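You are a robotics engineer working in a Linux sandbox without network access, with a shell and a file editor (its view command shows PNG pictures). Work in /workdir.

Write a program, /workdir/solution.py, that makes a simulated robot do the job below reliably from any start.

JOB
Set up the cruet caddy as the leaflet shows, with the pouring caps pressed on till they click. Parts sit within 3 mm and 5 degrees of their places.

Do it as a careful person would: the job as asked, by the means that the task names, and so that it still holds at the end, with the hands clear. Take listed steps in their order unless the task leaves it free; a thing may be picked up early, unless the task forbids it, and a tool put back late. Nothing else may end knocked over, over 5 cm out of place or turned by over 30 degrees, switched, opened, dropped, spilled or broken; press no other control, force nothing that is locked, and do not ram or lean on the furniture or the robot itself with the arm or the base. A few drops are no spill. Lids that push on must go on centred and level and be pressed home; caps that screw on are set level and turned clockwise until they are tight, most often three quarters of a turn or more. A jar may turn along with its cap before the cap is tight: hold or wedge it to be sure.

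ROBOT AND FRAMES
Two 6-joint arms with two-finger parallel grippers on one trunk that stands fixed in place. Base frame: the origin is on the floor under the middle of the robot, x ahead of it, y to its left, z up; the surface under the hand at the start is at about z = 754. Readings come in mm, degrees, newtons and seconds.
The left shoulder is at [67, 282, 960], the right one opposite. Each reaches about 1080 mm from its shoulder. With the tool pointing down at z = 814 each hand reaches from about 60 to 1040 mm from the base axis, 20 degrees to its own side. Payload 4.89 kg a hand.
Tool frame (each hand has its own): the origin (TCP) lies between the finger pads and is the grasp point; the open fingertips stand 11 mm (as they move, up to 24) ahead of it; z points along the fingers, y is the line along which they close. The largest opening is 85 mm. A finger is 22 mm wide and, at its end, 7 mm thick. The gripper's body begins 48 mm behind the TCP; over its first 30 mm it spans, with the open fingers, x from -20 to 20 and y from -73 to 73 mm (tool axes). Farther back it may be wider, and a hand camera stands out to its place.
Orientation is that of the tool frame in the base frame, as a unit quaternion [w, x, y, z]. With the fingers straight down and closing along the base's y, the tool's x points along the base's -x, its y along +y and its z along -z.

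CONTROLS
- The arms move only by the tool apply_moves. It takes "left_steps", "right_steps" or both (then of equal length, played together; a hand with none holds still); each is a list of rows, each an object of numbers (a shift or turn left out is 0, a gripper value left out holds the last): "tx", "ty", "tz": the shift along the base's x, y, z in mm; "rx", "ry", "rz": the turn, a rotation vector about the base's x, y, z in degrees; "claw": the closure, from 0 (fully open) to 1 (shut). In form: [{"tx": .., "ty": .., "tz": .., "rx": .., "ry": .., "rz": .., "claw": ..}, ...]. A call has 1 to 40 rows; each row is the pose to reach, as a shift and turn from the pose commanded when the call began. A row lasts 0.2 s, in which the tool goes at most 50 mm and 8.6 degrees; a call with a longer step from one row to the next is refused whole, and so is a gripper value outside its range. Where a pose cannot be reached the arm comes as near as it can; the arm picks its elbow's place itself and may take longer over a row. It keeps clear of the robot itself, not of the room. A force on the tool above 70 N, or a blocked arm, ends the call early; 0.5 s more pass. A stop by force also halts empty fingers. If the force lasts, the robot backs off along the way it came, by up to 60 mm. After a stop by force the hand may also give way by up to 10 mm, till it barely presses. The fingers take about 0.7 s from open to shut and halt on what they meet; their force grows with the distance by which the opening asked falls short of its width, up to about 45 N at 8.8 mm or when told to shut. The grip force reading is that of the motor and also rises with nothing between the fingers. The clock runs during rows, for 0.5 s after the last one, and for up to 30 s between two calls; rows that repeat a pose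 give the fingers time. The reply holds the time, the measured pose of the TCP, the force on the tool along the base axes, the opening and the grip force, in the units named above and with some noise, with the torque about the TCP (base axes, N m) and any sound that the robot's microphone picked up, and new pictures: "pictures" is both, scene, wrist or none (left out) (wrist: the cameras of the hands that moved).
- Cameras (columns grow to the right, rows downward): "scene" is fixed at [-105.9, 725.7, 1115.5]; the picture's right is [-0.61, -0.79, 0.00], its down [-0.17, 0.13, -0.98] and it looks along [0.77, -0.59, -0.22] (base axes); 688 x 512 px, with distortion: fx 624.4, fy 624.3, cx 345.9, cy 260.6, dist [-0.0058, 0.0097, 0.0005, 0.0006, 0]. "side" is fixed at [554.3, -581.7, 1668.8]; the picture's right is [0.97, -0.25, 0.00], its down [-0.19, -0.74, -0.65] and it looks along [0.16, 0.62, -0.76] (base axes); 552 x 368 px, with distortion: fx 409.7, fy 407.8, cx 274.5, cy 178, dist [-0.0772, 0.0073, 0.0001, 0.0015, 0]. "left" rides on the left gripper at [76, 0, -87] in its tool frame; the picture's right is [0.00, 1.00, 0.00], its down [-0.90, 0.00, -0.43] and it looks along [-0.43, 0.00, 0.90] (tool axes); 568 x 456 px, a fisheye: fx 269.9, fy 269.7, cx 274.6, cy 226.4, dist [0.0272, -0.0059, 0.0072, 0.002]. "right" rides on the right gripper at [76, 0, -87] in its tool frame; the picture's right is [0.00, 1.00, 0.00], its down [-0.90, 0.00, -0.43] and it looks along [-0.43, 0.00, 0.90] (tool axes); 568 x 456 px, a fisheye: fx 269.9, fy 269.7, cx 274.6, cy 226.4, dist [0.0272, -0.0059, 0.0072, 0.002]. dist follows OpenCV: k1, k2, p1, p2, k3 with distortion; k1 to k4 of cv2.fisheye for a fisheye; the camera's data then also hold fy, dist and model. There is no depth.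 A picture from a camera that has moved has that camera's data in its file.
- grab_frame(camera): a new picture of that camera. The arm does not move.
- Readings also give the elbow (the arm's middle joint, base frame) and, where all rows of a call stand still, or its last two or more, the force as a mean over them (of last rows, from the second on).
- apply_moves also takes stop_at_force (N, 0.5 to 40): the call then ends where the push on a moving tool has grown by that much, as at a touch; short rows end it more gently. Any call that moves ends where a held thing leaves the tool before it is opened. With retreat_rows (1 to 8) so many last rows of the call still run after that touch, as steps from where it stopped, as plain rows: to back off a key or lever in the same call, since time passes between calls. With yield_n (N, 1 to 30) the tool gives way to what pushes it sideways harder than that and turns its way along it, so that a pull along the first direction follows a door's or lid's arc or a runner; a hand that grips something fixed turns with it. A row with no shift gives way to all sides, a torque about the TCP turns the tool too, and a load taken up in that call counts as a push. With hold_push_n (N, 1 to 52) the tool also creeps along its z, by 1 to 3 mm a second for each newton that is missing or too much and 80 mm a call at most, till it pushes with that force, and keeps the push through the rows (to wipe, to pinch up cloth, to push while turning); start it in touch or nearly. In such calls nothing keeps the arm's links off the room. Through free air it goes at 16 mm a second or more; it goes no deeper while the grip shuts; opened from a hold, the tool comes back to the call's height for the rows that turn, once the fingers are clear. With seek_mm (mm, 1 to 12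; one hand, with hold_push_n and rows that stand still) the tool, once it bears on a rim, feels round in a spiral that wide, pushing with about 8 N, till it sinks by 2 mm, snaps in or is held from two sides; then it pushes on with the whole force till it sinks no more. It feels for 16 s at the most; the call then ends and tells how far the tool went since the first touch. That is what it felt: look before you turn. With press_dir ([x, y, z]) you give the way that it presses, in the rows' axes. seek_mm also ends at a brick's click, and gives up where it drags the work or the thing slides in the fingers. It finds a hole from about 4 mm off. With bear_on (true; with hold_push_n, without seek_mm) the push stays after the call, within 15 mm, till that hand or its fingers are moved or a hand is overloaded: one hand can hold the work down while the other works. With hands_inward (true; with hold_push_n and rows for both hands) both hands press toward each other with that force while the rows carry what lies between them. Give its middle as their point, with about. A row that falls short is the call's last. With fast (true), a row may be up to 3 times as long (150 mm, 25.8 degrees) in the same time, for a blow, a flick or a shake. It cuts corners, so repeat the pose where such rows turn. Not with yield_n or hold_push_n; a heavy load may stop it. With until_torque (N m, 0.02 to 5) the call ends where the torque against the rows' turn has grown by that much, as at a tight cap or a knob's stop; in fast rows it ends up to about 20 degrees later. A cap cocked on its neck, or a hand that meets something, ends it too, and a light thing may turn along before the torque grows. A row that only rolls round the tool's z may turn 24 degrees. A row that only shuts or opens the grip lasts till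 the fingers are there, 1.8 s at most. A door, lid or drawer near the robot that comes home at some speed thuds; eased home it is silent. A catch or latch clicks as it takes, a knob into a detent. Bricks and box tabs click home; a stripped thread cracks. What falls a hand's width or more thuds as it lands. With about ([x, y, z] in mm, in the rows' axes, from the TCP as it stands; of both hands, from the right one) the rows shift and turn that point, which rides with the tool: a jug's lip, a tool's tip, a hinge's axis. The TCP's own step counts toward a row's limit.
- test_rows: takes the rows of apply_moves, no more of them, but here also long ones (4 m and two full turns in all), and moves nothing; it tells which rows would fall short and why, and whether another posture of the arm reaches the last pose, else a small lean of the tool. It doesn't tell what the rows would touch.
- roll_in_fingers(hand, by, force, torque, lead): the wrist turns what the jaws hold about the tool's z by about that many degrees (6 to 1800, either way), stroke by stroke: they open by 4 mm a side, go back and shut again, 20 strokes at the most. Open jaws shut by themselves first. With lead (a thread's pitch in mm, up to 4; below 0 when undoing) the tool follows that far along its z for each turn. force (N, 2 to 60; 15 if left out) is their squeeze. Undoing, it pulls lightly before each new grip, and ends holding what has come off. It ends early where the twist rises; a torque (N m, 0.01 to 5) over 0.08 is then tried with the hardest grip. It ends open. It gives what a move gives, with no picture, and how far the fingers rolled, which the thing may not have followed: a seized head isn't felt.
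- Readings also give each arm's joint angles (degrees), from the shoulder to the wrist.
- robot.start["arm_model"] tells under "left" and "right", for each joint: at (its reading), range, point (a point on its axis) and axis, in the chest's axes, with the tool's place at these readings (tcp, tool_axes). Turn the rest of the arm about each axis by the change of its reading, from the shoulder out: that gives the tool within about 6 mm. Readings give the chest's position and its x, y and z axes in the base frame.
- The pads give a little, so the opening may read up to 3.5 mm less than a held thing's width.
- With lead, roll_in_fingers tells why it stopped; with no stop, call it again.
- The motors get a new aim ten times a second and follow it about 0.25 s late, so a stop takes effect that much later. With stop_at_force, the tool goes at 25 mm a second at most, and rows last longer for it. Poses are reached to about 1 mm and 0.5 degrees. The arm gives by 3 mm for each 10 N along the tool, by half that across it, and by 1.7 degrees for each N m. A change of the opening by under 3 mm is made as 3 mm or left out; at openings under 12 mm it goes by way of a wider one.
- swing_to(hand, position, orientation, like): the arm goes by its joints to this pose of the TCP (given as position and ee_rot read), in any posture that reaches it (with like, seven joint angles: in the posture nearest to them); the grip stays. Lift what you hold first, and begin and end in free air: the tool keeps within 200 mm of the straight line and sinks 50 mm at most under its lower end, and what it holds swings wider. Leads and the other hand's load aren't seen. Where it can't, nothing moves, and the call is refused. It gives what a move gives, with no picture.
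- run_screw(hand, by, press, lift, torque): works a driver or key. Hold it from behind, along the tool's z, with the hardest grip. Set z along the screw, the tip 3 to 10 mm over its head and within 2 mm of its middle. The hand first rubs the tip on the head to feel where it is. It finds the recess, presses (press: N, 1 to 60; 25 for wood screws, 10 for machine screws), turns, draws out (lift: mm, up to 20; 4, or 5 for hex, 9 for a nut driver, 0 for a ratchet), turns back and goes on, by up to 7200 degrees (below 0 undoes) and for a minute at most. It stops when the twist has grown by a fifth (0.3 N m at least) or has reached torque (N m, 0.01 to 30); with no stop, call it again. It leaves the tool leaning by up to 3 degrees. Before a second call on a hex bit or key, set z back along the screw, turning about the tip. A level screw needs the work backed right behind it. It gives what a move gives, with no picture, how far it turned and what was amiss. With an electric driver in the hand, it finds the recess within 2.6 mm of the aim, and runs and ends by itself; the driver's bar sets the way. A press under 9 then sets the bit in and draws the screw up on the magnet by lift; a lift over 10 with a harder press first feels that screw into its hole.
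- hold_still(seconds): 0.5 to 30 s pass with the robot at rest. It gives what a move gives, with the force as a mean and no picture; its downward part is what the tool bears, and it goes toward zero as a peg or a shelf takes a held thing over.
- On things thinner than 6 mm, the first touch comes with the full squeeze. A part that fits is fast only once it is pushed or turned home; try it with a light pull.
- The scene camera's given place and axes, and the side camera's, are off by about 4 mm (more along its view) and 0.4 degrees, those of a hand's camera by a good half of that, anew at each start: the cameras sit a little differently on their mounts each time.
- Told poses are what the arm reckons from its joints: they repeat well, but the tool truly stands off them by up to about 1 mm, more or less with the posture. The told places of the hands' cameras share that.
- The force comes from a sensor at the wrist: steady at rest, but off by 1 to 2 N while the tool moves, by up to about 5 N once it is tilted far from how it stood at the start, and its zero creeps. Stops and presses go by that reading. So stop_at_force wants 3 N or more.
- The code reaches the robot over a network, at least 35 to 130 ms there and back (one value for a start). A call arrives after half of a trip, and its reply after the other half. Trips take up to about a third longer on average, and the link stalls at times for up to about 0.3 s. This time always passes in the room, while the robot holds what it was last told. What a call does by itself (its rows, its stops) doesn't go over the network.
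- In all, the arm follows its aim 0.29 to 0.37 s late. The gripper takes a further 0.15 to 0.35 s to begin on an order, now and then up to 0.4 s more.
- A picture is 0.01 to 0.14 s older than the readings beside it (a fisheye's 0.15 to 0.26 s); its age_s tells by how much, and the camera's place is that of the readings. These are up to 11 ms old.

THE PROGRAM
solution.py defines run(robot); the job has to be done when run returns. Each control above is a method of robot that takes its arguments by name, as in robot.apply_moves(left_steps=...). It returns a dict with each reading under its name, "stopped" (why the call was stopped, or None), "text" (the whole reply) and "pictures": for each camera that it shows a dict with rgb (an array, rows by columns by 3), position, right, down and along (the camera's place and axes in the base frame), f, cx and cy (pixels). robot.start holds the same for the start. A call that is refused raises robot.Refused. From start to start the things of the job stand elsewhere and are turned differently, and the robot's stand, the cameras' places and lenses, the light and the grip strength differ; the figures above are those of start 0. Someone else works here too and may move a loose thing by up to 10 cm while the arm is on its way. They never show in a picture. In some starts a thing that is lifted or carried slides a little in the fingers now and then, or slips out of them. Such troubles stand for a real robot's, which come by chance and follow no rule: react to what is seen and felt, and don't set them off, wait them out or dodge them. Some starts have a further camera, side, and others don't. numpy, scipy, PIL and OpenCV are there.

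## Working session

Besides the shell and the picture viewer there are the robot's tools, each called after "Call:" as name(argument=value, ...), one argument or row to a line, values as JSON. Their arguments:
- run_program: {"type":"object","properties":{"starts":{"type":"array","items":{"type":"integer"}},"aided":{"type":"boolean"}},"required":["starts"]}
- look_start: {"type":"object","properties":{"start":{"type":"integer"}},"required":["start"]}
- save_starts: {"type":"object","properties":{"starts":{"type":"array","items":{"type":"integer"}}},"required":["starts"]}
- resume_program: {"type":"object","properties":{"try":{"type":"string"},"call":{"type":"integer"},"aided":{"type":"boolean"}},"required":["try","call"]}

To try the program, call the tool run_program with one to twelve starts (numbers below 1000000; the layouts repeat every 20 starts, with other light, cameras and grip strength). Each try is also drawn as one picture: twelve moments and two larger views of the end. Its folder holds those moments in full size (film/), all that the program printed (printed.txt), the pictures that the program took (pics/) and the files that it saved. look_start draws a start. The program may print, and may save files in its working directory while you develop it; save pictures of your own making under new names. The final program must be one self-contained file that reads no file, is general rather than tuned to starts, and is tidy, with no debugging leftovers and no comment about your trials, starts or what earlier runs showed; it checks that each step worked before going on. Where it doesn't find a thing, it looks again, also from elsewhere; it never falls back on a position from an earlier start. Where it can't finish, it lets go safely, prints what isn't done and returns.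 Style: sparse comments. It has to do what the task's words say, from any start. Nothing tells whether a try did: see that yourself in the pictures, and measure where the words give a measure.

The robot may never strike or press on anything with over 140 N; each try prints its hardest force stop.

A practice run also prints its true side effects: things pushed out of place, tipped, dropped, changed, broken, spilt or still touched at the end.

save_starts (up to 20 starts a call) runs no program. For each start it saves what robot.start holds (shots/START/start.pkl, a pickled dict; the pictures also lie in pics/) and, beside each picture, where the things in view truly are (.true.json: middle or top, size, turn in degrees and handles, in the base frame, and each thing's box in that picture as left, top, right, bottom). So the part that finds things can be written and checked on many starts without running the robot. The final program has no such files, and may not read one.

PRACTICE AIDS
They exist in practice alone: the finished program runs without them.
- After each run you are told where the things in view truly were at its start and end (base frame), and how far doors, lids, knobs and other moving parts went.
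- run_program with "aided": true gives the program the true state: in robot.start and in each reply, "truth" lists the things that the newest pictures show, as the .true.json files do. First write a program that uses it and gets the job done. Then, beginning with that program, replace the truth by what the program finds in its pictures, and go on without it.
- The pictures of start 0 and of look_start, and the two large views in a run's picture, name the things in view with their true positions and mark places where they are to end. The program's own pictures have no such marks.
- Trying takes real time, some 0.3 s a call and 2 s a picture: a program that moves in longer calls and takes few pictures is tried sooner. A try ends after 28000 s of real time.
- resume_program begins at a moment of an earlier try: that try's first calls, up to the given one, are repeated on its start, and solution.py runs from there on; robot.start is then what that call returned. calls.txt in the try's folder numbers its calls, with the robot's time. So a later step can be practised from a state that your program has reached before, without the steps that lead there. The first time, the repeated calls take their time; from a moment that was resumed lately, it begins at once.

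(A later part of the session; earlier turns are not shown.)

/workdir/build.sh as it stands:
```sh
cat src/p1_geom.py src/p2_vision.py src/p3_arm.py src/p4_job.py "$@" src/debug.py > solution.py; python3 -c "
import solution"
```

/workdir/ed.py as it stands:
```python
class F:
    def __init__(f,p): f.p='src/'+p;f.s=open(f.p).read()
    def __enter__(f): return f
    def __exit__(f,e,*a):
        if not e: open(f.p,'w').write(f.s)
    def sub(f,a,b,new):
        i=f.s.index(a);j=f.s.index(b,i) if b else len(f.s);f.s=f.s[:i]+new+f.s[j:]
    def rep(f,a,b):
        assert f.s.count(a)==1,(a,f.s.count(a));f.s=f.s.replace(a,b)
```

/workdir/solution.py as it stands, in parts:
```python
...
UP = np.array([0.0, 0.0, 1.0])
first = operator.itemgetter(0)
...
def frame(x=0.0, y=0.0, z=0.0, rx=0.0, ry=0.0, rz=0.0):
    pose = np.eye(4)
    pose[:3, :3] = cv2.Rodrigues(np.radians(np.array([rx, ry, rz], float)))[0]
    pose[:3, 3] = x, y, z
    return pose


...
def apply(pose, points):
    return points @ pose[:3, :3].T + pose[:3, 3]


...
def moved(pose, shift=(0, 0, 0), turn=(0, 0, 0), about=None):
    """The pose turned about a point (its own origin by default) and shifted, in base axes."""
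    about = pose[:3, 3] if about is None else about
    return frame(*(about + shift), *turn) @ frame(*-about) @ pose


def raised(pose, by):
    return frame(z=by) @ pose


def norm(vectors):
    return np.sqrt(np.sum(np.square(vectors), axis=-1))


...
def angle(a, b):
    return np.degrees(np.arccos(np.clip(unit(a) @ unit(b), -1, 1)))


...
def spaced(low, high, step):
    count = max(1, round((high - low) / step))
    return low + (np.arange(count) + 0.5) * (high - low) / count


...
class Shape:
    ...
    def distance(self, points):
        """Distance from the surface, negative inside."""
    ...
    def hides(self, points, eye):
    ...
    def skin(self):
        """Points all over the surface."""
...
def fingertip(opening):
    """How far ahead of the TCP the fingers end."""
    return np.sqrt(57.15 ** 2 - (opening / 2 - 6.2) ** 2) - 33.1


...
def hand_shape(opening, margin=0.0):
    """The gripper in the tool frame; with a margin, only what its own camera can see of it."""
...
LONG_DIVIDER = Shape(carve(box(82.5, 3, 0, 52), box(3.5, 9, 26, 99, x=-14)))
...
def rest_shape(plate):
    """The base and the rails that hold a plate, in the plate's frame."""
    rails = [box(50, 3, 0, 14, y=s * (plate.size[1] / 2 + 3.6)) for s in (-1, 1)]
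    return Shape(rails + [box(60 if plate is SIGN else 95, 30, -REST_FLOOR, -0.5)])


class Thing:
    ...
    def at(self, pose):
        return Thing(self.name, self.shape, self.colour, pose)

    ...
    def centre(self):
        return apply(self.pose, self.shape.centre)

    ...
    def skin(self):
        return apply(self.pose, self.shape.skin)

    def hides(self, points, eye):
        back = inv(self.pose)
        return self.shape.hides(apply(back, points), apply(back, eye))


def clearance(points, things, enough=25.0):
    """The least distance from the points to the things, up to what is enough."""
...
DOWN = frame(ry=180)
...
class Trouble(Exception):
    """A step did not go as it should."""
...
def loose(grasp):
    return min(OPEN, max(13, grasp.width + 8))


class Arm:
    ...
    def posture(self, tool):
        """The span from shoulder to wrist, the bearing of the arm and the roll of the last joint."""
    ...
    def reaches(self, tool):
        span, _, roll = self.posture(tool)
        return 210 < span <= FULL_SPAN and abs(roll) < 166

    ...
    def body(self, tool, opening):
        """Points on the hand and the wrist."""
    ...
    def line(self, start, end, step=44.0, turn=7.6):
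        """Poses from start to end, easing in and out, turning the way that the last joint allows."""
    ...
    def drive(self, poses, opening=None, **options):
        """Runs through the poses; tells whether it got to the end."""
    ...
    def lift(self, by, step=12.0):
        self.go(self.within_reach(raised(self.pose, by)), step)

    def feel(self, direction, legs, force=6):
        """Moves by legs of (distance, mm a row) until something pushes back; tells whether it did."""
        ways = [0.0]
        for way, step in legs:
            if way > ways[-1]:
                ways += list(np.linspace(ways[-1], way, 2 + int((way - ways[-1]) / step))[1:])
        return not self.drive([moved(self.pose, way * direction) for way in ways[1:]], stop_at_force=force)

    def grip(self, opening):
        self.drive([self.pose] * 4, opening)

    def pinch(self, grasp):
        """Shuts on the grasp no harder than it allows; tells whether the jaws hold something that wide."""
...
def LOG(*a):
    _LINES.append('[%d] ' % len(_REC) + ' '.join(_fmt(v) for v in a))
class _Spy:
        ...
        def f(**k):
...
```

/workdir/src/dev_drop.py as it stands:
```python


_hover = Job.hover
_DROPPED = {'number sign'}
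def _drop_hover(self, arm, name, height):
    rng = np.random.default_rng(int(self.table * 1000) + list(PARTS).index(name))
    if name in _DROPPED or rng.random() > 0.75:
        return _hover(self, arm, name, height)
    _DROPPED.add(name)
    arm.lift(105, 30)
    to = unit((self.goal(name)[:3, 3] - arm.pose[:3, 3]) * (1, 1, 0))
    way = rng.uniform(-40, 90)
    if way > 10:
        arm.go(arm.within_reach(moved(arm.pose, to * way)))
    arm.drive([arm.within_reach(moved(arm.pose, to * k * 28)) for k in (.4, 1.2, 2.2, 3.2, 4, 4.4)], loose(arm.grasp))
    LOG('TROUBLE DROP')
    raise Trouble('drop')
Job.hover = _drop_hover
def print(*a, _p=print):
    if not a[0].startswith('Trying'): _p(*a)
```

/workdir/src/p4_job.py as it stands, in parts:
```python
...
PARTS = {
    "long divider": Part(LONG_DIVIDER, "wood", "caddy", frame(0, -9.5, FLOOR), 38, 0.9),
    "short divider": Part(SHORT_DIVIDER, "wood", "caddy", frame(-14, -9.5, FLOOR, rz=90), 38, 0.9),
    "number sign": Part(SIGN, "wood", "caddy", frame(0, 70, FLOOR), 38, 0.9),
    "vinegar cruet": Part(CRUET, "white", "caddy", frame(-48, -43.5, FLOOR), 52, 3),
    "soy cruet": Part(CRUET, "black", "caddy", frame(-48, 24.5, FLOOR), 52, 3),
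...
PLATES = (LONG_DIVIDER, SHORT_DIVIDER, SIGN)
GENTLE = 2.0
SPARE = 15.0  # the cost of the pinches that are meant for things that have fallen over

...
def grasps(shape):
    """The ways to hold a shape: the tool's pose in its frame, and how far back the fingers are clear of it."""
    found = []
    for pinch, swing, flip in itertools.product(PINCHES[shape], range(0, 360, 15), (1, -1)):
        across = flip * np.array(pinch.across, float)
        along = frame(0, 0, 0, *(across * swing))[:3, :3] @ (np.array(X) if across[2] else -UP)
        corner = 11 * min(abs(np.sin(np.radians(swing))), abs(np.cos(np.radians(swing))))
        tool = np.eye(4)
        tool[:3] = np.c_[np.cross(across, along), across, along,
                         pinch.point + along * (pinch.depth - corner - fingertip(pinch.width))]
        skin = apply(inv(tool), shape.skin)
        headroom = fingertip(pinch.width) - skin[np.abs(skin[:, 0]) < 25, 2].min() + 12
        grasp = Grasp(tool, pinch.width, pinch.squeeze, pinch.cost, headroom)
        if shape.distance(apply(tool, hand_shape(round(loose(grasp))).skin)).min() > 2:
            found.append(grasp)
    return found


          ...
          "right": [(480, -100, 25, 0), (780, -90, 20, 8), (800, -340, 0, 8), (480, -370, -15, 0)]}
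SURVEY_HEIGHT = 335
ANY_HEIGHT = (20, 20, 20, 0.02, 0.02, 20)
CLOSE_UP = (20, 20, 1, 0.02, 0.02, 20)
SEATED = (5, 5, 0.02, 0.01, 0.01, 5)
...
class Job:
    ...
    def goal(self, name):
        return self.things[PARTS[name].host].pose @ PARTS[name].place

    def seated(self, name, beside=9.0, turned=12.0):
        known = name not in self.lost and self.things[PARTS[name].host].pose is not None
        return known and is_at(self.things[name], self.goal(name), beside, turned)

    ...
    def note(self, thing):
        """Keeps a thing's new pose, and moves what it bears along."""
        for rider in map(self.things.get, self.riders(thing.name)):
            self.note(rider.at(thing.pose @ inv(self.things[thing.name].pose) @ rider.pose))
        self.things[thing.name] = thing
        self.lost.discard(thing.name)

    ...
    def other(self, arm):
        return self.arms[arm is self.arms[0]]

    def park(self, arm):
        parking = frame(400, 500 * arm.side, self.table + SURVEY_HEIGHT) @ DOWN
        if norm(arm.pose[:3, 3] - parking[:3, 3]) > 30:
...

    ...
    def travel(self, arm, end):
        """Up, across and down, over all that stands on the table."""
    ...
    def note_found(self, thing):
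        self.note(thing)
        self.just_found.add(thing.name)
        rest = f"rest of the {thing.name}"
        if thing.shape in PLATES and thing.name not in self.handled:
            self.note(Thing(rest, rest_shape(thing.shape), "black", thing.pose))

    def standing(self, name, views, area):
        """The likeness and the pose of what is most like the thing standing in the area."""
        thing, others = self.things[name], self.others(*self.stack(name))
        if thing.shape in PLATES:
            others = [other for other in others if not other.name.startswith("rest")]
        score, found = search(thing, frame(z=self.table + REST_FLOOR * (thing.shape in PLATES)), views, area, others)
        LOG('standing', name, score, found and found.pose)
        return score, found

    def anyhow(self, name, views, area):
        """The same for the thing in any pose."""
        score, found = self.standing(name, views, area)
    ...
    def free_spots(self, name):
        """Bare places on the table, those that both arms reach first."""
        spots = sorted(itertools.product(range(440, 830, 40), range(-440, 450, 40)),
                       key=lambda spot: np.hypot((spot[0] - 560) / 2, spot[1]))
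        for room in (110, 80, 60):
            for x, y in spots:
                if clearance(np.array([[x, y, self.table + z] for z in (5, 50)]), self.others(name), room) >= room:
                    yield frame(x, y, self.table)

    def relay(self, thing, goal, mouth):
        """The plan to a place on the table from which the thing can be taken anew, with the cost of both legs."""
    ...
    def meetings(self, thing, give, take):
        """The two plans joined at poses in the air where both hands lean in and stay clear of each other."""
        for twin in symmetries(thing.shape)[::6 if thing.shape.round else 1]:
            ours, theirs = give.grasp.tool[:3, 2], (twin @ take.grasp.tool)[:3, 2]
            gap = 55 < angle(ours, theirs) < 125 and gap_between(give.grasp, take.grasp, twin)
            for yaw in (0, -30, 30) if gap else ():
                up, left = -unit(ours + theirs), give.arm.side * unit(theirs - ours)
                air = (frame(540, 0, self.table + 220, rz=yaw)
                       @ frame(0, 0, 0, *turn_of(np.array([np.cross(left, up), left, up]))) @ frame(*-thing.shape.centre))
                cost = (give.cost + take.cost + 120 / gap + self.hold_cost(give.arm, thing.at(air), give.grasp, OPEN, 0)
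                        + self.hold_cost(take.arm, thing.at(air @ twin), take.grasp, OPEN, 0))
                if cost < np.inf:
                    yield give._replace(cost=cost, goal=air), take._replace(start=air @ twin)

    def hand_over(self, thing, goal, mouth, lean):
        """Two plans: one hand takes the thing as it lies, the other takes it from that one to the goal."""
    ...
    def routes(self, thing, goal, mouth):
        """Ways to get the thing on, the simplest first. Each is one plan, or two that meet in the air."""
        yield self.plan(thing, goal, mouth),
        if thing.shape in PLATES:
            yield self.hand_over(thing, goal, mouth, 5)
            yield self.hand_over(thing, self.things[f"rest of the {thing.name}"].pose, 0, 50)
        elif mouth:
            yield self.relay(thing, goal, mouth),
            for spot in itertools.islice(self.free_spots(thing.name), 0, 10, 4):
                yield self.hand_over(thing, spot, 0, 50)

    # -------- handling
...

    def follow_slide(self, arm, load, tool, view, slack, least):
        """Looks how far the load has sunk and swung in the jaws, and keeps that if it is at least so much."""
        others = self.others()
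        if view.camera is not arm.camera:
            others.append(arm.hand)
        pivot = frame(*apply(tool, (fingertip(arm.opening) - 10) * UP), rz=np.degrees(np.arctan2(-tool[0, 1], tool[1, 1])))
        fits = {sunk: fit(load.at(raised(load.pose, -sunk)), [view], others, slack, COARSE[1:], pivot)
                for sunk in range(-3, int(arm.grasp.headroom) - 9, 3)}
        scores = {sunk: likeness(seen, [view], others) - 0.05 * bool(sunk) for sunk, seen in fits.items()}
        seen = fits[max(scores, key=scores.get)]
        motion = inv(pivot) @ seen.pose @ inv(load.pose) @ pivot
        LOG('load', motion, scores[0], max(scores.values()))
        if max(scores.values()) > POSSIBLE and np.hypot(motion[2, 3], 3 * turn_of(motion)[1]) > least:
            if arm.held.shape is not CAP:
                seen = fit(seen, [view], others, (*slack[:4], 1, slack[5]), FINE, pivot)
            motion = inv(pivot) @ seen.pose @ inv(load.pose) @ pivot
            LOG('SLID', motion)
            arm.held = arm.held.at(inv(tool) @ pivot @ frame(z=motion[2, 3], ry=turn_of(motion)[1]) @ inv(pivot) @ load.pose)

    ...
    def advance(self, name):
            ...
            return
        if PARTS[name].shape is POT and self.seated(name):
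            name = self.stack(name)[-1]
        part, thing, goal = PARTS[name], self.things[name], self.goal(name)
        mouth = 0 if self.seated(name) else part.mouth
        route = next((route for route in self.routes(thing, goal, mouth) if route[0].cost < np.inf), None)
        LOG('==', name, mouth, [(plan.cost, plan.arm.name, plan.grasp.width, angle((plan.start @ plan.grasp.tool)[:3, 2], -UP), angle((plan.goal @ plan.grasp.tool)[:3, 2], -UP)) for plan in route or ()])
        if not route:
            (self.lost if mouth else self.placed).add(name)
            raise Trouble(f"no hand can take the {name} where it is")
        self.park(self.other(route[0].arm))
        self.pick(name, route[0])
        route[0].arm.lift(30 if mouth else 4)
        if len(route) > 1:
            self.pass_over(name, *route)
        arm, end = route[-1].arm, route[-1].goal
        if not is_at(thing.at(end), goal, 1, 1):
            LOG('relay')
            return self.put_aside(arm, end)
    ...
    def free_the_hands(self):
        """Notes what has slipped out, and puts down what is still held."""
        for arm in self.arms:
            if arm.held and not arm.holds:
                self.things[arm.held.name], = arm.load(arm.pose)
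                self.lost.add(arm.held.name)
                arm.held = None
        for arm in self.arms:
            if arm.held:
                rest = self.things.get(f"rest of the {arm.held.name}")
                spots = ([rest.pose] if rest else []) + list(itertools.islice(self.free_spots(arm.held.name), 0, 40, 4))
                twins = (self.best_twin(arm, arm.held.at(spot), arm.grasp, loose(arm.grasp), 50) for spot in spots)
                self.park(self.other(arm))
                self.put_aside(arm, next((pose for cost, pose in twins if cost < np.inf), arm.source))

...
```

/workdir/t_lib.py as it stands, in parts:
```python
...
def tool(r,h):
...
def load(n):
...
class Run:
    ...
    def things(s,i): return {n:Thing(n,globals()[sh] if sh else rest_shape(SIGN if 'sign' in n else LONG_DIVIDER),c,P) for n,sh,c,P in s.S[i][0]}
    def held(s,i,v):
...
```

Call:
run_program(
  starts=[101,104,108],
  aided=true,
)

```text
start 101: the program ran to its end; ended at 183 s after 77 calls; force stops 0; side effects: none; picture: runs/013_start101/film.png
truly, at the start (base frame, mm): cruet caddy middle [618.0, 56.0, 767.0], turned -115.0 degrees; long divider middle [737.0, 297.0, 778.0], turned -115.0 degrees; short divider middle [661.0, 332.0, 778.0], turned -115.0 degrees; number sign middle [894.0, 279.0, 822.0], turned -106.0 degrees; soy cruet middle [756.0, -121.0, 794.0], turned -124.0 degrees; vinegar cruet middle [590.0, -149.0, 794.0], turned -18.0 degrees; chilli pot middle [831.0, -2.0, 774.0], turned -41.0 degrees; chilli pot lid middle [748.0, -392.0, 759.0], turned -163.0 degrees; wipes carton middle [909.0, -315.0, 782.0], turned 32.0 degrees; pouring cap middle [600.0, -248.0, 757.0], turned -121.0 degrees; pouring cap middle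 [737.0, -236.0, 757.0], turned -59.0 degrees; divider rest middle [699.0, 314.0, 755.0], turned -115.0 degrees; sign rest middle [894.0, 279.0, 755.0], turned -106.0 degrees; leaflet middle [1084.0, 156.0, 877.0], turned -97.0 degrees
truly, at the end (base frame, mm): cruet caddy middle [618.0, 56.0, 767.0], turned -115.0 degrees; long divider middle [609.0, 60.0, 779.0], turned -115.0 degrees; short divider middle [598.0, 327.0, 752.0], turned -126.0 degrees; number sign middle [894.0, 279.0, 822.0], turned -106.0 degrees; soy cruet middle [756.0, -121.0, 794.0], turned -124.0 degrees; vinegar cruet middle [590.0, -149.0, 794.0], turned -18.0 degrees; chilli pot middle [831.0, -2.0, 774.0], turned -41.0 degrees; chilli pot lid middle [748.0, -392.0, 759.0], turned -163.0 degrees; wipes carton middle [909.0, -315.0, 782.0], turned 32.0 degrees; pouring cap middle [600.0, -248.0, 757.0], turned -121.0 degrees; pouring cap middle [737.0, -236.0, 757.0], turned -59.0 degrees; divider rest middle [699.0, 315.0, 755.0], turned -115.0 degrees; sign rest middle [894.0, 279.0, 755.0], turned -106.0 degrees
ius, 40)
                   ~~~~~~~~~~~~~~~^^^^^^^^^^^^^^^^^^^^^^^^^^^^^^^^^^^^^^^^^^^^^^^^^^
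  File "solution.py", line 1163, in look_round
    views = self.look_at(self.arms[int(spot[1] > 0)], np.r_[spot[:2], self.table + 20], sides)
  File "solution.py", line 1080, in look_at
    self.travel(arm, self.viewpoint(arm, target, *side))
                     ~~~~~~~~~~~~~~^^^^^^^^^^^^^^^^^^^^
  File "solution.py", line 1069, in viewpoint
    for distance in range(distance, 520, 20):
                    ~~~~~^^^^^^^^^^^^^^^^^^^
TypeError: 'numpy.float64' object cannot be interpreted as an integer

start 104: the program ran to its end; ended at 118 s after 52 calls; force stops 0; side effects: none; picture: runs/013_start104/film.png
truly, at the start (base frame, mm): cruet caddy middle [492.0, 70.0, 773.0], turned -117.0 degrees; long divider middle [711.0, 446.0, 784.0], turned -97.0 degrees; short divider middle [627.0, 456.0, 784.0], turned -97.0 degrees; number sign middle [834.0, 295.0, 828.0], turned -127.0 degrees; soy cruet middle [790.0, 175.0, 800.0], turned 91.0 degrees; vinegar cruet middle [792.0, -92.0, 800.0], turned 95.0 degrees; chilli pot middle [860.0, -17.0, 780.0], turned -179.0 degrees; chilli pot lid middle [818.0, -294.0, 764.0], turned 79.0 degrees; wipes carton middle [682.0, -239.0, 787.0], turned 148.0 degrees; pouring cap middle [655.0, 249.0, 763.0], turned 114.0 degrees; pouring cap middle [517.0, -243.0, 763.0], turned 95.0 degrees; divider rest middle [669.0, 451.0, 761.0], turned -97.0 degrees; sign rest middle [834.0, 295.0, 761.0], turned -127.0 degrees; leaflet middle [1050.0, 199.0, 883.0], turned -84.0 degrees
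truly, at the end (base frame, mm): cruet caddy middle [492.0, 70.0, 773.0], turned -117.0 degrees; long divider middle [687.0, 409.0, 784.0], turned -98.0 degrees; short divider middle [627.0, 456.0, 784.0], turned -97.0 degrees; number sign middle [834.0, 295.0, 828.0], turned -127.0 degrees; soy cruet middle [790.0, 175.0, 800.0], turned 91.0 degrees; vinegar cruet middle [792.0, -92.0, 800.0], turned 95.0 degrees; chilli pot middle [860.0, -17.0, 780.0], turned -179.0 degrees; chilli pot lid middle [818.0, -294.0, 764.0], turned 79.0 degrees; wipes carton middle [682.0, -239.0, 787.0], turned 148.0 degrees; pouring cap middle [655.0, 249.0, 763.0], turned 114.0 degrees; pouring cap middle [517.0, -243.0, 763.0], turned 95.0 degrees; divider rest middle [669.0, 451.0, 761.0], turned -97.0 degrees; sign rest middle [834.0, 295.0, 761.0], turned -127.0 degrees
ius, 40)
                   ~~~~~~~~~~~~~~~^^^^^^^^^^^^^^^^^^^^^^^^^^^^^^^^^^^^^^^^^^^^^^^^^^
  File "solution.py", line 1163, in look_round
    views = self.look_at(self.arms[int(spot[1] > 0)], np.r_[spot[:2], self.table + 20], sides)
  File "solution.py", line 1080, in look_at
    self.travel(arm, self.viewpoint(arm, target, *side))
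                     ~~~~~~~~~~~~~~^^^^^^^^^^^^^^^^^^^^
  File "solution.py", line 1069, in viewpoint
    for distance in range(distance, 520, 20):
                    ~~~~~^^^^^^^^^^^^^^^^^^^
TypeError: 'numpy.float64' object cannot be interpreted as an integer

start 108: the program ran to its end; ended at 123 s after 52 calls; force stops 0; side effects: none; picture: runs/013_start108/film.png
truly, at the start (base frame, mm): cruet caddy middle [568.0, 67.0, 780.0], turned 96.0 degrees; long divider middle [670.0, 303.0, 791.0], turned -81.0 degrees; short divider middle [587.0, 289.0, 791.0], turned -81.0 degrees; number sign middle [784.0, 223.0, 835.0], turned -67.0 degrees; soy cruet middle [806.0, -84.0, 807.0], turned 143.0 degrees; vinegar cruet middle [616.0, -306.0, 807.0], turned -80.0 degrees; chilli pot middle [606.0, -131.0, 787.0], turned 126.0 degrees; chilli pot lid middle [524.0, -384.0, 771.0], turned -137.0 degrees; wipes carton middle [728.0, -279.0, 794.0], turned -78.0 degrees; pouring cap middle [777.0, -371.0, 770.0], turned -103.0 degrees; pouring cap middle [696.0, -183.0, 770.0], turned 161.0 degrees; divider rest middle [629.0, 296.0, 768.0], turned -81.0 degrees; sign rest middle [784.0, 223.0, 768.0], turned -67.0 degrees
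truly, at the end (base frame, mm): cruet caddy middle [568.0, 67.0, 780.0], turned 96.0 degrees; long divider middle [648.0, 233.0, 768.0], turned -70.0 degrees; short divider middle [586.0, 289.0, 791.0], turned -81.0 degrees; number sign middle [784.0, 223.0, 835.0], turned -67.0 degrees; soy cruet middle [806.0, -84.0, 807.0], turned 143.0 degrees; vinegar cruet middle [616.0, -306.0, 807.0], turned -80.0 degrees; chilli pot middle [606.0, -131.0, 787.0], turned 126.0 degrees; chilli pot lid middle [524.0, -384.0, 771.0], turned -137.0 degrees; wipes carton middle [728.0, -279.0, 794.0], turned -78.0 degrees; pouring cap middle [777.0, -371.0, 770.0], turned -103.0 degrees; pouring cap middle [696.0, -183.0, 770.0], turned 161.0 degrees; divider rest middle [629.0, 296.0, 768.0], turned -81.0 degrees; sign rest middle [784.0, 223.0, 768.0], turned -67.0 degrees; leaflet middle [968.0, 86.0, 889.0], turned -90.0 degrees
ius, 40)
                   ~~~~~~~~~~~~~~~^^^^^^^^^^^^^^^^^^^^^^^^^^^^^^^^^^^^^^^^^^^^^^^^^^
  File "solution.py", line 1163, in look_round
    views = self.look_at(self.arms[int(spot[1] > 0)], np.r_[spot[:2], self.table + 20], sides)
  File "solution.py", line 1080, in look_at
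    self.travel(arm, self.viewpoint(arm, target, *side))
                     ~~~~~~~~~~~~~~^^^^^^^^^^^^^^^^^^^^
  File "solution.py", line 1069, in viewpoint
    for distance in range(distance, 520, 20):
                    ~~~~~^^^^^^^^^^^^^^^^^^^
TypeError: 'numpy.float64' object cannot be interpreted as an integer
```

```bash
cd /workdir && sed -i 's/for distance in range(distance, 520, 20)/for distance in np.arange(distance, 520, 20)/' src/p4_job.py && sh build.sh src/dev_drop.py && python3 -m pyflakes solution.py 2>&1 | head -5; grep -h anyhow runs/013*/log.txt
```

```text
python3.13: No module named pyflakes
[77] anyhow short divider 0.91 (598.04 327.53 6.80) 96.93
[52] anyhow long divider 0.96 (686.67 409.44 33.52) 0.56
[52] anyhow long divider 0.87 (648.41 232.51 11.19) 90.45
```

Call:
run_program(
  starts=[101,108],
  aided=true,
)

```text
start 101: the program ran to its end; ended at 1449 s after 560 calls; force stops 0; side effects: none; picture: runs/014_start101/film.png
truly, at the start (base frame, mm): cruet caddy middle [618.0, 56.0, 767.0], turned -115.0 degrees; long divider middle [737.0, 297.0, 778.0], turned -115.0 degrees; short divider middle [661.0, 332.0, 778.0], turned -115.0 degrees; number sign middle [894.0, 279.0, 822.0], turned -106.0 degrees; soy cruet middle [756.0, -121.0, 794.0], turned -124.0 degrees; vinegar cruet middle [590.0, -149.0, 794.0], turned -18.0 degrees; chilli pot middle [831.0, -2.0, 774.0], turned -41.0 degrees; chilli pot lid middle [748.0, -392.0, 759.0], turned -163.0 degrees; wipes carton middle [909.0, -315.0, 782.0], turned 32.0 degrees; pouring cap middle [600.0, -248.0, 757.0], turned -121.0 degrees; pouring cap middle [737.0, -236.0, 757.0], turned -59.0 degrees; divider rest middle [699.0, 314.0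, 755.0], turned -115.0 degrees; sign rest middle [894.0, 279.0, 755.0], turned -106.0 degrees; leaflet middle [1084.0, 156.0, 877.0], turned -97.0 degrees
truly, at the end (base frame, mm): cruet caddy middle [618.0, 56.0, 767.0], turned -115.0 degrees; long divider middle [609.0, 60.0, 778.0], turned -115.0 degrees; short divider middle [615.0, 73.0, 779.0], turned 155.0 degrees; number sign middle [681.0, 27.0, 823.0], turned -115.0 degrees; soy cruet middle [660.0, 89.0, 802.0], turned -46.0 degrees; vinegar cruet middle [599.0, 119.0, 802.0], turned -71.0 degrees; chilli pot middle [564.0, 44.0, 782.0], turned 65.0 degrees; chilli pot lid middle [565.0, 44.0, 820.0], turned -116.0 degrees; wipes carton middle [624.0, 16.0, 790.0], turned 65.0 degrees; pouring cap middle [660.0, 89.0, 855.0], turned -111.0 degrees; pouring cap middle [599.0, 119.0, 855.0], turned 66.0 degrees
The caddy is set up.

start 108: the program ran to its end; ended at 567 s after 168 calls; force stops 0; side effects: none; picture: runs/014_start108/film.png
truly, at the start (base frame, mm): cruet caddy middle [568.0, 67.0, 780.0], turned 96.0 degrees; long divider middle [670.0, 303.0, 791.0], turned -81.0 degrees; short divider middle [587.0, 289.0, 791.0], turned -81.0 degrees; number sign middle [784.0, 223.0, 835.0], turned -67.0 degrees; soy cruet middle [806.0, -84.0, 807.0], turned 143.0 degrees; vinegar cruet middle [616.0, -306.0, 807.0], turned -80.0 degrees; chilli pot middle [606.0, -131.0, 787.0], turned 126.0 degrees; chilli pot lid middle [524.0, -384.0, 771.0], turned -137.0 degrees; wipes carton middle [728.0, -279.0, 794.0], turned -78.0 degrees; pouring cap middle [777.0, -371.0, 770.0], turned -103.0 degrees; pouring cap middle [696.0, -183.0, 770.0], turned 161.0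 degrees; divider rest middle [629.0, 296.0, 768.0], turned -81.0 degrees; sign rest middle [784.0, 223.0, 768.0], turned -67.0 degrees
truly, at the end (base frame, mm): cruet caddy middle [568.0, 67.0, 780.0], turned 96.0 degrees; long divider middle [578.0, 68.0, 791.0], turned 96.0 degrees; short divider middle [543.0, 292.0, 760.0], turned -91.0 degrees; number sign middle [784.0, 223.0, 835.0], turned -67.0 degrees; soy cruet middle [806.0, -84.0, 807.0], turned 143.0 degrees; vinegar cruet middle [616.0, -306.0, 807.0], turned -80.0 degrees; chilli pot middle [606.0, -131.0, 787.0], turned 126.0 degrees; chilli pot lid middle [524.0, -384.0, 771.0], turned -137.0 degrees; wipes carton middle [728.0, -279.0, 794.0], turned -78.0 degrees; pouring cap middle [777.0, -371.0, 770.0], turned -103.0 degrees; pouring cap middle [696.0, -183.0, 770.0], turned 161.0 degrees
Not done: short divider, number sign, vinegar cruet, soy cruet, blue cap, red cap, chilli pot, wipes carton, pot lid
```

```bash
cd /workdir && python3 fin.py runs/014_* | cut -c1-900; grep -A32 -m1 ") (" runs/014_start101/log.txt | grep -v "force on the tool changed" | cut -c1-140 | head -24; grep "== \|anyhow short" runs/014_start108/log.txt | head -8
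```

```text
014_start101 0.4|0.4|0.7|1.1|0.5|0.5|2.2|0.9 [560] cpu 264.45 
     lon![45]<0.96 180><0.87 0> lon. sho![95]<0.95 1><0.97 1> sho. num. vin![173]<0.89 87><0.87 88> vinHR. vin. soy![253]<0.84 90><0.71 90> soyR. soy. blu![323]<0.85 140><0.82 142> bluHR. blu. red![410]<0.95 2><0.93 0> red. chi![466]<0.89 0><0.87 1> chi. wip. pot.
014_start108 0.6|240.6 z-31 yaw83 tilt90|329.0 yaw17|329.8 z-8|276.3 z-8|236.4 z-8 yaw30|421.5 z-8 yaw6|496.5 z-62 yaw-53 [168] cpu 223.76 
     lon. sho![72]<0.85 80><0.87 80> shoH{[94] TROUBLE the short divider is not where it was}<0.91 88><0.89 88> sho{[107] TROUBLE no hand can take the short divider where it is}<0.92 88><0.91 89> sho{[119] TROUBLE no hand can take the short divider where it is}<0.91 88><0.91 90> sho{[131] TROUBLE no hand can take the short divider where it is}<0.91 89><0.91 88> sho{[143] TROUBLE no hand can take the short divider where it is}<0.92 89><0.90 89> sho{[155] TROUBLE no hand can take the short divider where it is}<0.92 89><0.91 89> sho{[167] TROUBLE no hand can take the short divider where it is}
[185] == vinegar cruet 52 ((59.39 left 49 3.54 45.00) (3.30 right 49 45.00 0.00))
[188] track vinegar cruet <-2.05 0.43 -0.59 | -0.19 -0.07 0.00> 0.89
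[190] track vinegar cruet <0.78 0.04 0.17 | -0.05 -0.27 0.00> 0.86
[194] grip 47.70 32.30
[194] held 0.74
[199] track vinegar cruet <0.01 -0.65 0.25 | 0.79 -0.23 -0.00> 0.90
[201] track vinegar cruet <0.26 0.25 1.15 | 0.31 -0.37 -0.00> 0.82
[205] grip 48.00 38.40
[205] held 0.69
[208] relay
[210] load <0.00 0.01 0.09 | 0.00 -0.04 -0.00> 0.74 0.74
[212] lowered 0.09 <0.15 0.13 0.09 | 0.08 -0.29 0.13>
[214] == vinegar cruet 52 ((10.76 right 49 0.00 0.00))
[218] track vinegar cruet <-0.30 0.14 -0.37 | 0.00 -0.00 0.00> 0.92
[220] track vinegar cruet <-0.01 0.24 0.08 | 0.00 -0.00 0.00> 0.90
[224] grip 48.00 38.20
[224] held 0.61
[228] load <-0.00 -0.00 -0.05 | -0.00 0.02 -0.00> 0.78 0.78
[228] track caddy <0.21 0.43 0.06 | -0.00 0.00 -0.01> 0.89
[230] load <-0.00 -0.00 -0.02 | 0.00 0.10 -0.00> 0.81 0.81
[230] track caddy <0.43 -0.14 0.10 | -0.00 0.00 0.00> 0.88
[233] lowered -0.16 <0.62 -0.20 -0.16 | 0.07 -0.06 -0.02>
[240] track caddy <-0.11 0.13 0.34 | -0.00 -0.00 -0.01> 0.82
[240] track vinegar cruet <0.20 0.06 0.00 | -0.00 0.00 0.00> 0.90
[33] == long divider 38 ((11.40 left 6 0.00 0.05))
[60] == short divider 38 ((22.05 left 6 0.00 0.00))
[78] anyhow short divider 0.85 (545.89 280.95 7.08) 80.33
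[84] anyhow short divider 0.87 (545.36 280.93 7.06) 80.25
[84] == short divider 38 ((120.90 left 52 32.03 45.00) (14.80 right 6 45.00 0.00))
[101] anyhow short divider 0.91 (543.65 291.76 3.29) 88.36
[107] anyhow short divider 0.89 (543.63 291.98 2.96) 88.34
[107] == short divider 38 ()
```

```bash
cd /workdir && export OMP_NUM_THREADS=1; grep "sits wipes" runs/014_start101/log.txt; grep -A9 "^\[84\] ==" runs/014_start108/log.txt | cut -c1-150; cat > s.py <<'E'
from t_lib import *
s,rec=pickle.load(open('runs/014_start108/rec.pkl','rb'));ims=[]
for i in range(87,95):
    n,k,r=rec[i-1];print(i,r['left_position'],r['left_grip_width'],r['left_gripper_force'],r['left_contact_force'],[(t['centre'],t['tilt'],t['yaw']) for t in r.get('truth') or [] if t['name']=='short divider'])
for i in (82,89,92):
    im=cv2.imdecode(rec[i-1][2]['pictures']['left']['rgb'],1)[...,::-1];ims.append(im)
print(tool(rec[89][2],'left'))
cv2.imwrite('v/a.png',np.hstack(ims))
E
python3 s.py
```

```text
[529] sits wipes carton <33.58 23.26 8.00 | 0.00 0.00 -179.95> <0.42 1.24 -0.00 | -0.00 0.00 0.05>
[559] sits wipes carton <33.62 23.22 7.99 | -0.00 0.00 -179.84> <0.38 1.28 -0.01 | -0.00 -0.00 0.16>
[84] == short divider 38 ((120.90 left 52 32.03 45.00) (14.80 right 6 45.00 0.00))
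[86] track short divider <-0.63 1.33 0.00 | -0.06 0.05 -0.02> 0.94
[88] track short divider <0.33 -0.51 0.09 | 0.00 0.05 -0.15> 0.93
[92] grip 48.10 19.70
[92] held 0.11
[94] TROUBLE the short divider is not where it was
[101] standing short divider 0.55 <556.79 158.45 765.20 | -0.00 -0.00 6.11>
[101] anyhow short divider 0.91 (543.65 291.76 3.29) 88.36
[107] standing short divider 0.31 <549.35 260.23 764.58 | -0.00 -0.00 89.21>
[107] anyhow short divider 0.89 (543.63 291.98 2.96) 88.34
87 [548.3, 204.3, 797.0] 84.8 0.1 [0.0, 0.7, 0.1] [([545.0, 281.0, 764.0], 80, -83.0)]
88 [548.4, 204.2, 797.3] 84.8 0.1 [0.1, 0.6, 0.6] [([545.0, 281.0, 764.0], 80, -83.0)]
89 [548.2, 204.3, 797.3] 68.0 0.0 [0.3, 0.9, 0.5] [([545.0, 281.0, 764.0], 80, -83.0)]
90 [550.1, 213.4, 783.3] 68.0 0.1 [0.7, -0.4, 3.1] [([545.0, 281.0, 764.0], 80, -83.0)]
91 [550.7, 212.5, 785.9] 48.1 19.6 [-2.2, -0.5, 11.3] [([539.0, 288.0, 768.0], 78, -80.0)]
92 [550.8, 212.5, 786.0] 48.1 19.7 [-0.6, 0.2, 11.3] [([539.0, 288.0, 768.0], 77, -80.0)]
93 [550.5, 212.7, 785.7] 60.1 0.1 [0.0, 1.0, 0.1] [([543.0, 292.0, 760.0], 90, -91.0)]
94 [549.1, 204.0, 797.1] 60.1 0.0 [-0.1, 1.3, 0.5] [([543.0, 292.0, 760.0], 90, -91.0)]Traceback (most recent call last):
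  File "/workdir/s.py", line 6, in <module>
    im=cv2.imdecode(rec[i-1][2]['pictures']['left']['rgb'],1)[...,::-1];ims.append(im)
                    ~~~~~~~~~~~~~~~~~~~~~~~^^^^^^^^
KeyError: 'left'
```

View /workdir/v/a.png

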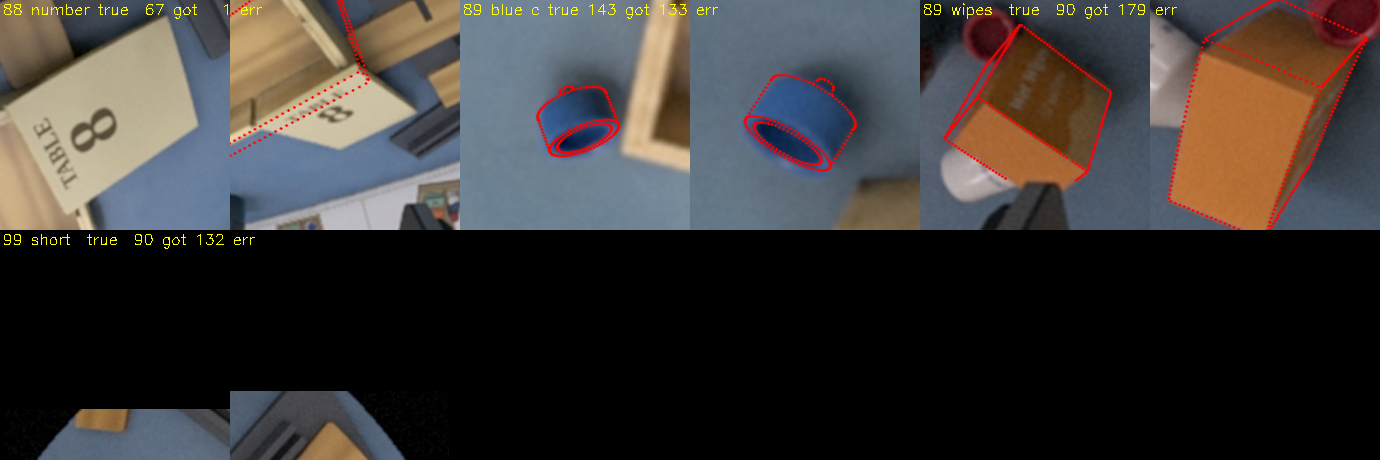

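```bash
cd /workdir && export OMP_NUM_THREADS=1; python3 - <<'E'
from ed import F
with F('p4_job.py') as f:
    f.rep('''        if shape.distance(apply(tool, hand_shape(round(loose(grasp))).skin)).min() > 2:
''','''        pad = apply(tool, PAD + (0, -50, fingertip(pinch.width)))
        contact = shape.hides(pad, apply(tool, np.array([0, 1e5, 0]))).sum()
        if contact > 90 and shape.distance(apply(tool, hand_shape(round(loose(grasp))).skin)).min() > 2:
''')
    f.rep("GENTLE = 2.0\n","PAD = np.array(list(itertools.product(spaced(-11, 11, 1), [0], spaced(-30, 0, 1))))\nGENTLE = 2.0\n")
    f.rep("if thing.shape in PLATES and thing.name not in self.handled:\n            self.note(Thing(rest,","if thing.shape in PLATES and thing.name not in self.handled and not self.seated(thing.name):\n            self.note(Thing(rest,")
    f.rep('''        if thing.shape in PLATES:
            yield self.hand_over(thing, goal, mouth, 5)
            yield self.hand_over(thing, self.things[f"rest of the {thing.name}"].pose, 0, 50)
        elif mouth:
            yield self.relay(thing, goal, mouth),
            for spot in itertools.islice(self.free_spots(thing.name), 0, 10, 4):
                yield self.hand_over(thing, spot, 0, 50)
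''','''        if mouth:
            yield self.hand_over(thing, goal, mouth, 5) if thing.shape in PLATES else (self.relay(thing, goal, mouth),)
            for spot in itertools.islice(self.free_spots(thing.name), 0, 10, 4):
                yield self.hand_over(thing, spot, 0, 50)
''')
    f.rep('''        """Bare places on the table, those that both arms reach first."""
''','''        """Places to stand the thing: its rest, then bare ones on the table, those that both arms reach first."""
        if f"rest of the {name}" in self.things:
            yield self.things[f"rest of the {name}"].pose
''')
    f.rep('''                rest = self.things.get(f"rest of the {arm.held.name}")
                spots = ([rest.pose] if rest else []) + list(itertools.islice(self.free_spots(arm.held.name), 0, 40, 4))
''','''                spots = itertools.islice(self.free_spots(arm.held.name), 0, 40, 4)
''')
    f.rep('''    def follow_slide(self''','''    def drag(self, name):
        """With the fingertips on top of it, slides a thing that no hand can take into the open."""
        thing, others, options = self.things[name], self.others(name), []
        top = thing.skin[:, 2].max()
        for bearing, way in itertools.product(range(0, 360, 20), (30, 60, 120)):
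            shifts = np.outer(np.arange(0, way + 1, 10), frame(rz=bearing)[:3, 0])
            rooms = [clearance(thing.skin + shift, others, 40) for shift in shifts]
            cost = 0.1 * norm((thing.centre + shifts[-1])[:2] - MIDDLE) + 0.05 * way - rooms[-1]
            for arm, yaw in itertools.product(self.arms, (0, 90, -90)) if min(rooms) > min(rooms[0], 3) - 1 else ():
                tool = frame(*thing.centre[:2], top + fingertip(0), rz=yaw) @ DOWN
                room = min(self.room(arm.body(tool, 0) + shift, others) for shift in shifts)
                if room > 3 and arm.reaches(tool) and arm.reaches(moved(tool, shifts[-1])):
                    options.append((cost + 50 / room + arm.posture(tool)[0] / 100, arm, tool, shifts[-1]))
        self.lost.add(name)
        if not options:
            raise Trouble(f"no hand can take the {name} where it is")
        _, arm, tool, shift = min(options, key=first)
        LOG('drag', shift)
        self.park(self.other(arm))
        self.travel(arm, raised(tool, 60))
        arm.grip(0)
        arm.feel(-UP, [(55, 5), (65 + top - self.table, 1)], 4)
        arm.drive(arm.line(arm.pose, moved(arm.pose, shift), 5), hold_push_n=6)
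        self.things[name] = thing.at(moved(thing.pose, shift))
        arm.lift(60)

    def follow_slide(self''')
    f.rep('''            (self.lost if mouth else self.placed).add(name)
            raise Trouble(f"no hand can take the {name} where it is")
''','''            return self.drag(name) if mouth else self.placed.add(name)
''')
    f.rep("SURVEY_HEIGHT = 335\n","SURVEY_HEIGHT = 335\nMIDDLE = (550, 0)\n")
    f.rep("frame(540, 0, self.table + 220, rz=yaw)","frame(*MIDDLE, self.table + 220, rz=yaw)")
    f.rep("np.hypot((spot[0] - 560) / 2, spot[1]))","norm(np.subtract(spot, MIDDLE) * (0.5, 1)))")
E
cat > src/dev_resume.py <<'E'


_know = Job.get_to_know_the_table
def _know2(self):
    self.handled = {'long divider', 'short divider'}
    _know(self)
    self.lost.add('short divider'); self.placed.add('long divider')
    self.things['short divider'].pose = frame(543, 292, self.table)
    self.note(self.things['long divider'].at(self.goal('long divider')))
    for n, p in (('long', (670, 303)), ('short', (587, 289))):
        self.note(Thing(f'rest of the {n} divider', rest_shape(LONG_DIVIDER), 'black', frame(*p, self.table + 8, rz=-81)))
    _DROPPED.add('short divider')
Job.get_to_know_the_table = _know2
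E
sh build.sh src/dev_drop.py src/dev_resume.py; python3 -c "
from solution import *
print({n:len(grasps(p.shape)) for n,p in PARTS.items()})
for n,p in PARTS.items(): print(n,[(g.width,round(angle(g.tool[:3,2],-UP))) for g in grasps(p.shape)[::2] if g.cost==0 and angle(g.tool[:3,2],-UP)<50][:14])"
```

```text
Traceback (most recent call last):
  File "<string>", line 3, in <module>
    print({n:len(grasps(p.shape)) for n,p in PARTS.items()})
    ~~~~~^^^^^^^^^^^^^^^^^^^^^^^^^^^^^^^^^^^^^^^^^^^^^^^^^^^
  File "/workdir/solution.py", line 1616, in print
    if not a[0].startswith('Trying'): _p(*a)
           ^^^^^^^^^^^^^^^
AttributeError: 'dict' object has no attribute 'startswith'
```

Call:
resume_program(
  try="014_start108",
  call=101,
  aided=true,
)

```text
start 108: the program ran to its end; ended at 1677 s after 523 calls; force stops 0; side effects: cd wipes was dropped, not set down; cd pot was dropped, not set down; cd vinegar was dropped, not set down; picture: runs/015_start108/film.png
truly, at the start (base frame, mm): cruet caddy middle [568.0, 67.0, 780.0], turned 96.0 degrees; long divider middle [670.0, 303.0, 791.0], turned -81.0 degrees; short divider middle [587.0, 289.0, 791.0], turned -81.0 degrees; number sign middle [784.0, 223.0, 835.0], turned -67.0 degrees; soy cruet middle [806.0, -84.0, 807.0], turned 143.0 degrees; vinegar cruet middle [616.0, -306.0, 807.0], turned -80.0 degrees; chilli pot middle [606.0, -131.0, 787.0], turned 126.0 degrees; chilli pot lid middle [524.0, -384.0, 771.0], turned -137.0 degrees; wipes carton middle [728.0, -279.0, 794.0], turned -78.0 degrees; pouring cap middle [777.0, -371.0, 770.0], turned -103.0 degrees; pouring cap middle [696.0, -183.0, 770.0], turned 161.0 degrees; divider rest middle [629.0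, 296.0, 768.0], turned -81.0 degrees; sign rest middle [784.0, 223.0, 768.0], turned -67.0 degrees
truly, at the end (base frame, mm): cruet caddy middle [569.0, 67.0, 780.0], turned 96.0 degrees; long divider middle [578.0, 68.0, 791.0], turned 96.0 degrees; short divider middle [579.0, 54.0, 791.0], turned 6.0 degrees; number sign middle [499.0, 59.0, 835.0], turned -84.0 degrees; soy cruet middle [549.0, 16.0, 815.0], turned 133.0 degrees; vinegar cruet middle [617.0, 24.0, 815.0], turned 174.0 degrees; chilli pot middle [608.0, 105.0, 795.0], turned 96.0 degrees; chilli pot lid middle [608.0, 106.0, 832.0], turned -83.0 degrees; wipes carton middle [541.0, 99.0, 802.0], turned 96.0 degrees; pouring cap middle [549.0, 16.0, 868.0], turned 158.0 degrees; pouring cap middle [617.0, 24.0, 868.0], turned -133.0 degrees
The caddy is set up.
```

```bash
cd /workdir && ls && cat build.sh && wc -l src/*.py && ls runs | tail -20
```

```text
an.py
bias.py
build.sh
data
drops.py
ed.py
explore_base.py
fin.py
m1.py
m2.py
m3.py
m4.py
m5.py
m6.py
m7.py
meas.py
picks.py
pics
potlog.py
rp.py
runs
s.py
shots
solution.py
src
src_v11
st.py
start0
t1.py
t2.py
t3.py
t_detect.py
t_fall.py
t_lib.py
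t_plan.py
truth.py
v
cat src/p1_geom.py src/p2_vision.py src/p3_arm.py src/p4_job.py "$@" src/debug.py > solution.py; python3 -c "
import solution"
   40 src/debug.py
   33 src/dev_collect.py
   20 src/dev_drop.py
   13 src/dev_resume.py
  303 src/p1_geom.py
  395 src/p2_vision.py
  173 src/p3_arm.py
  725 src/p4_job.py
 1702 total
011_start62
011_start66
011_start67
011_start70
011_start71
011_start72
011_start75
011_start77
012_start81
012_start84
012_start88
012_start89
012_start93
012_start99
013_start101
013_start104
013_start108
014_start101
014_start108
015_start108
```

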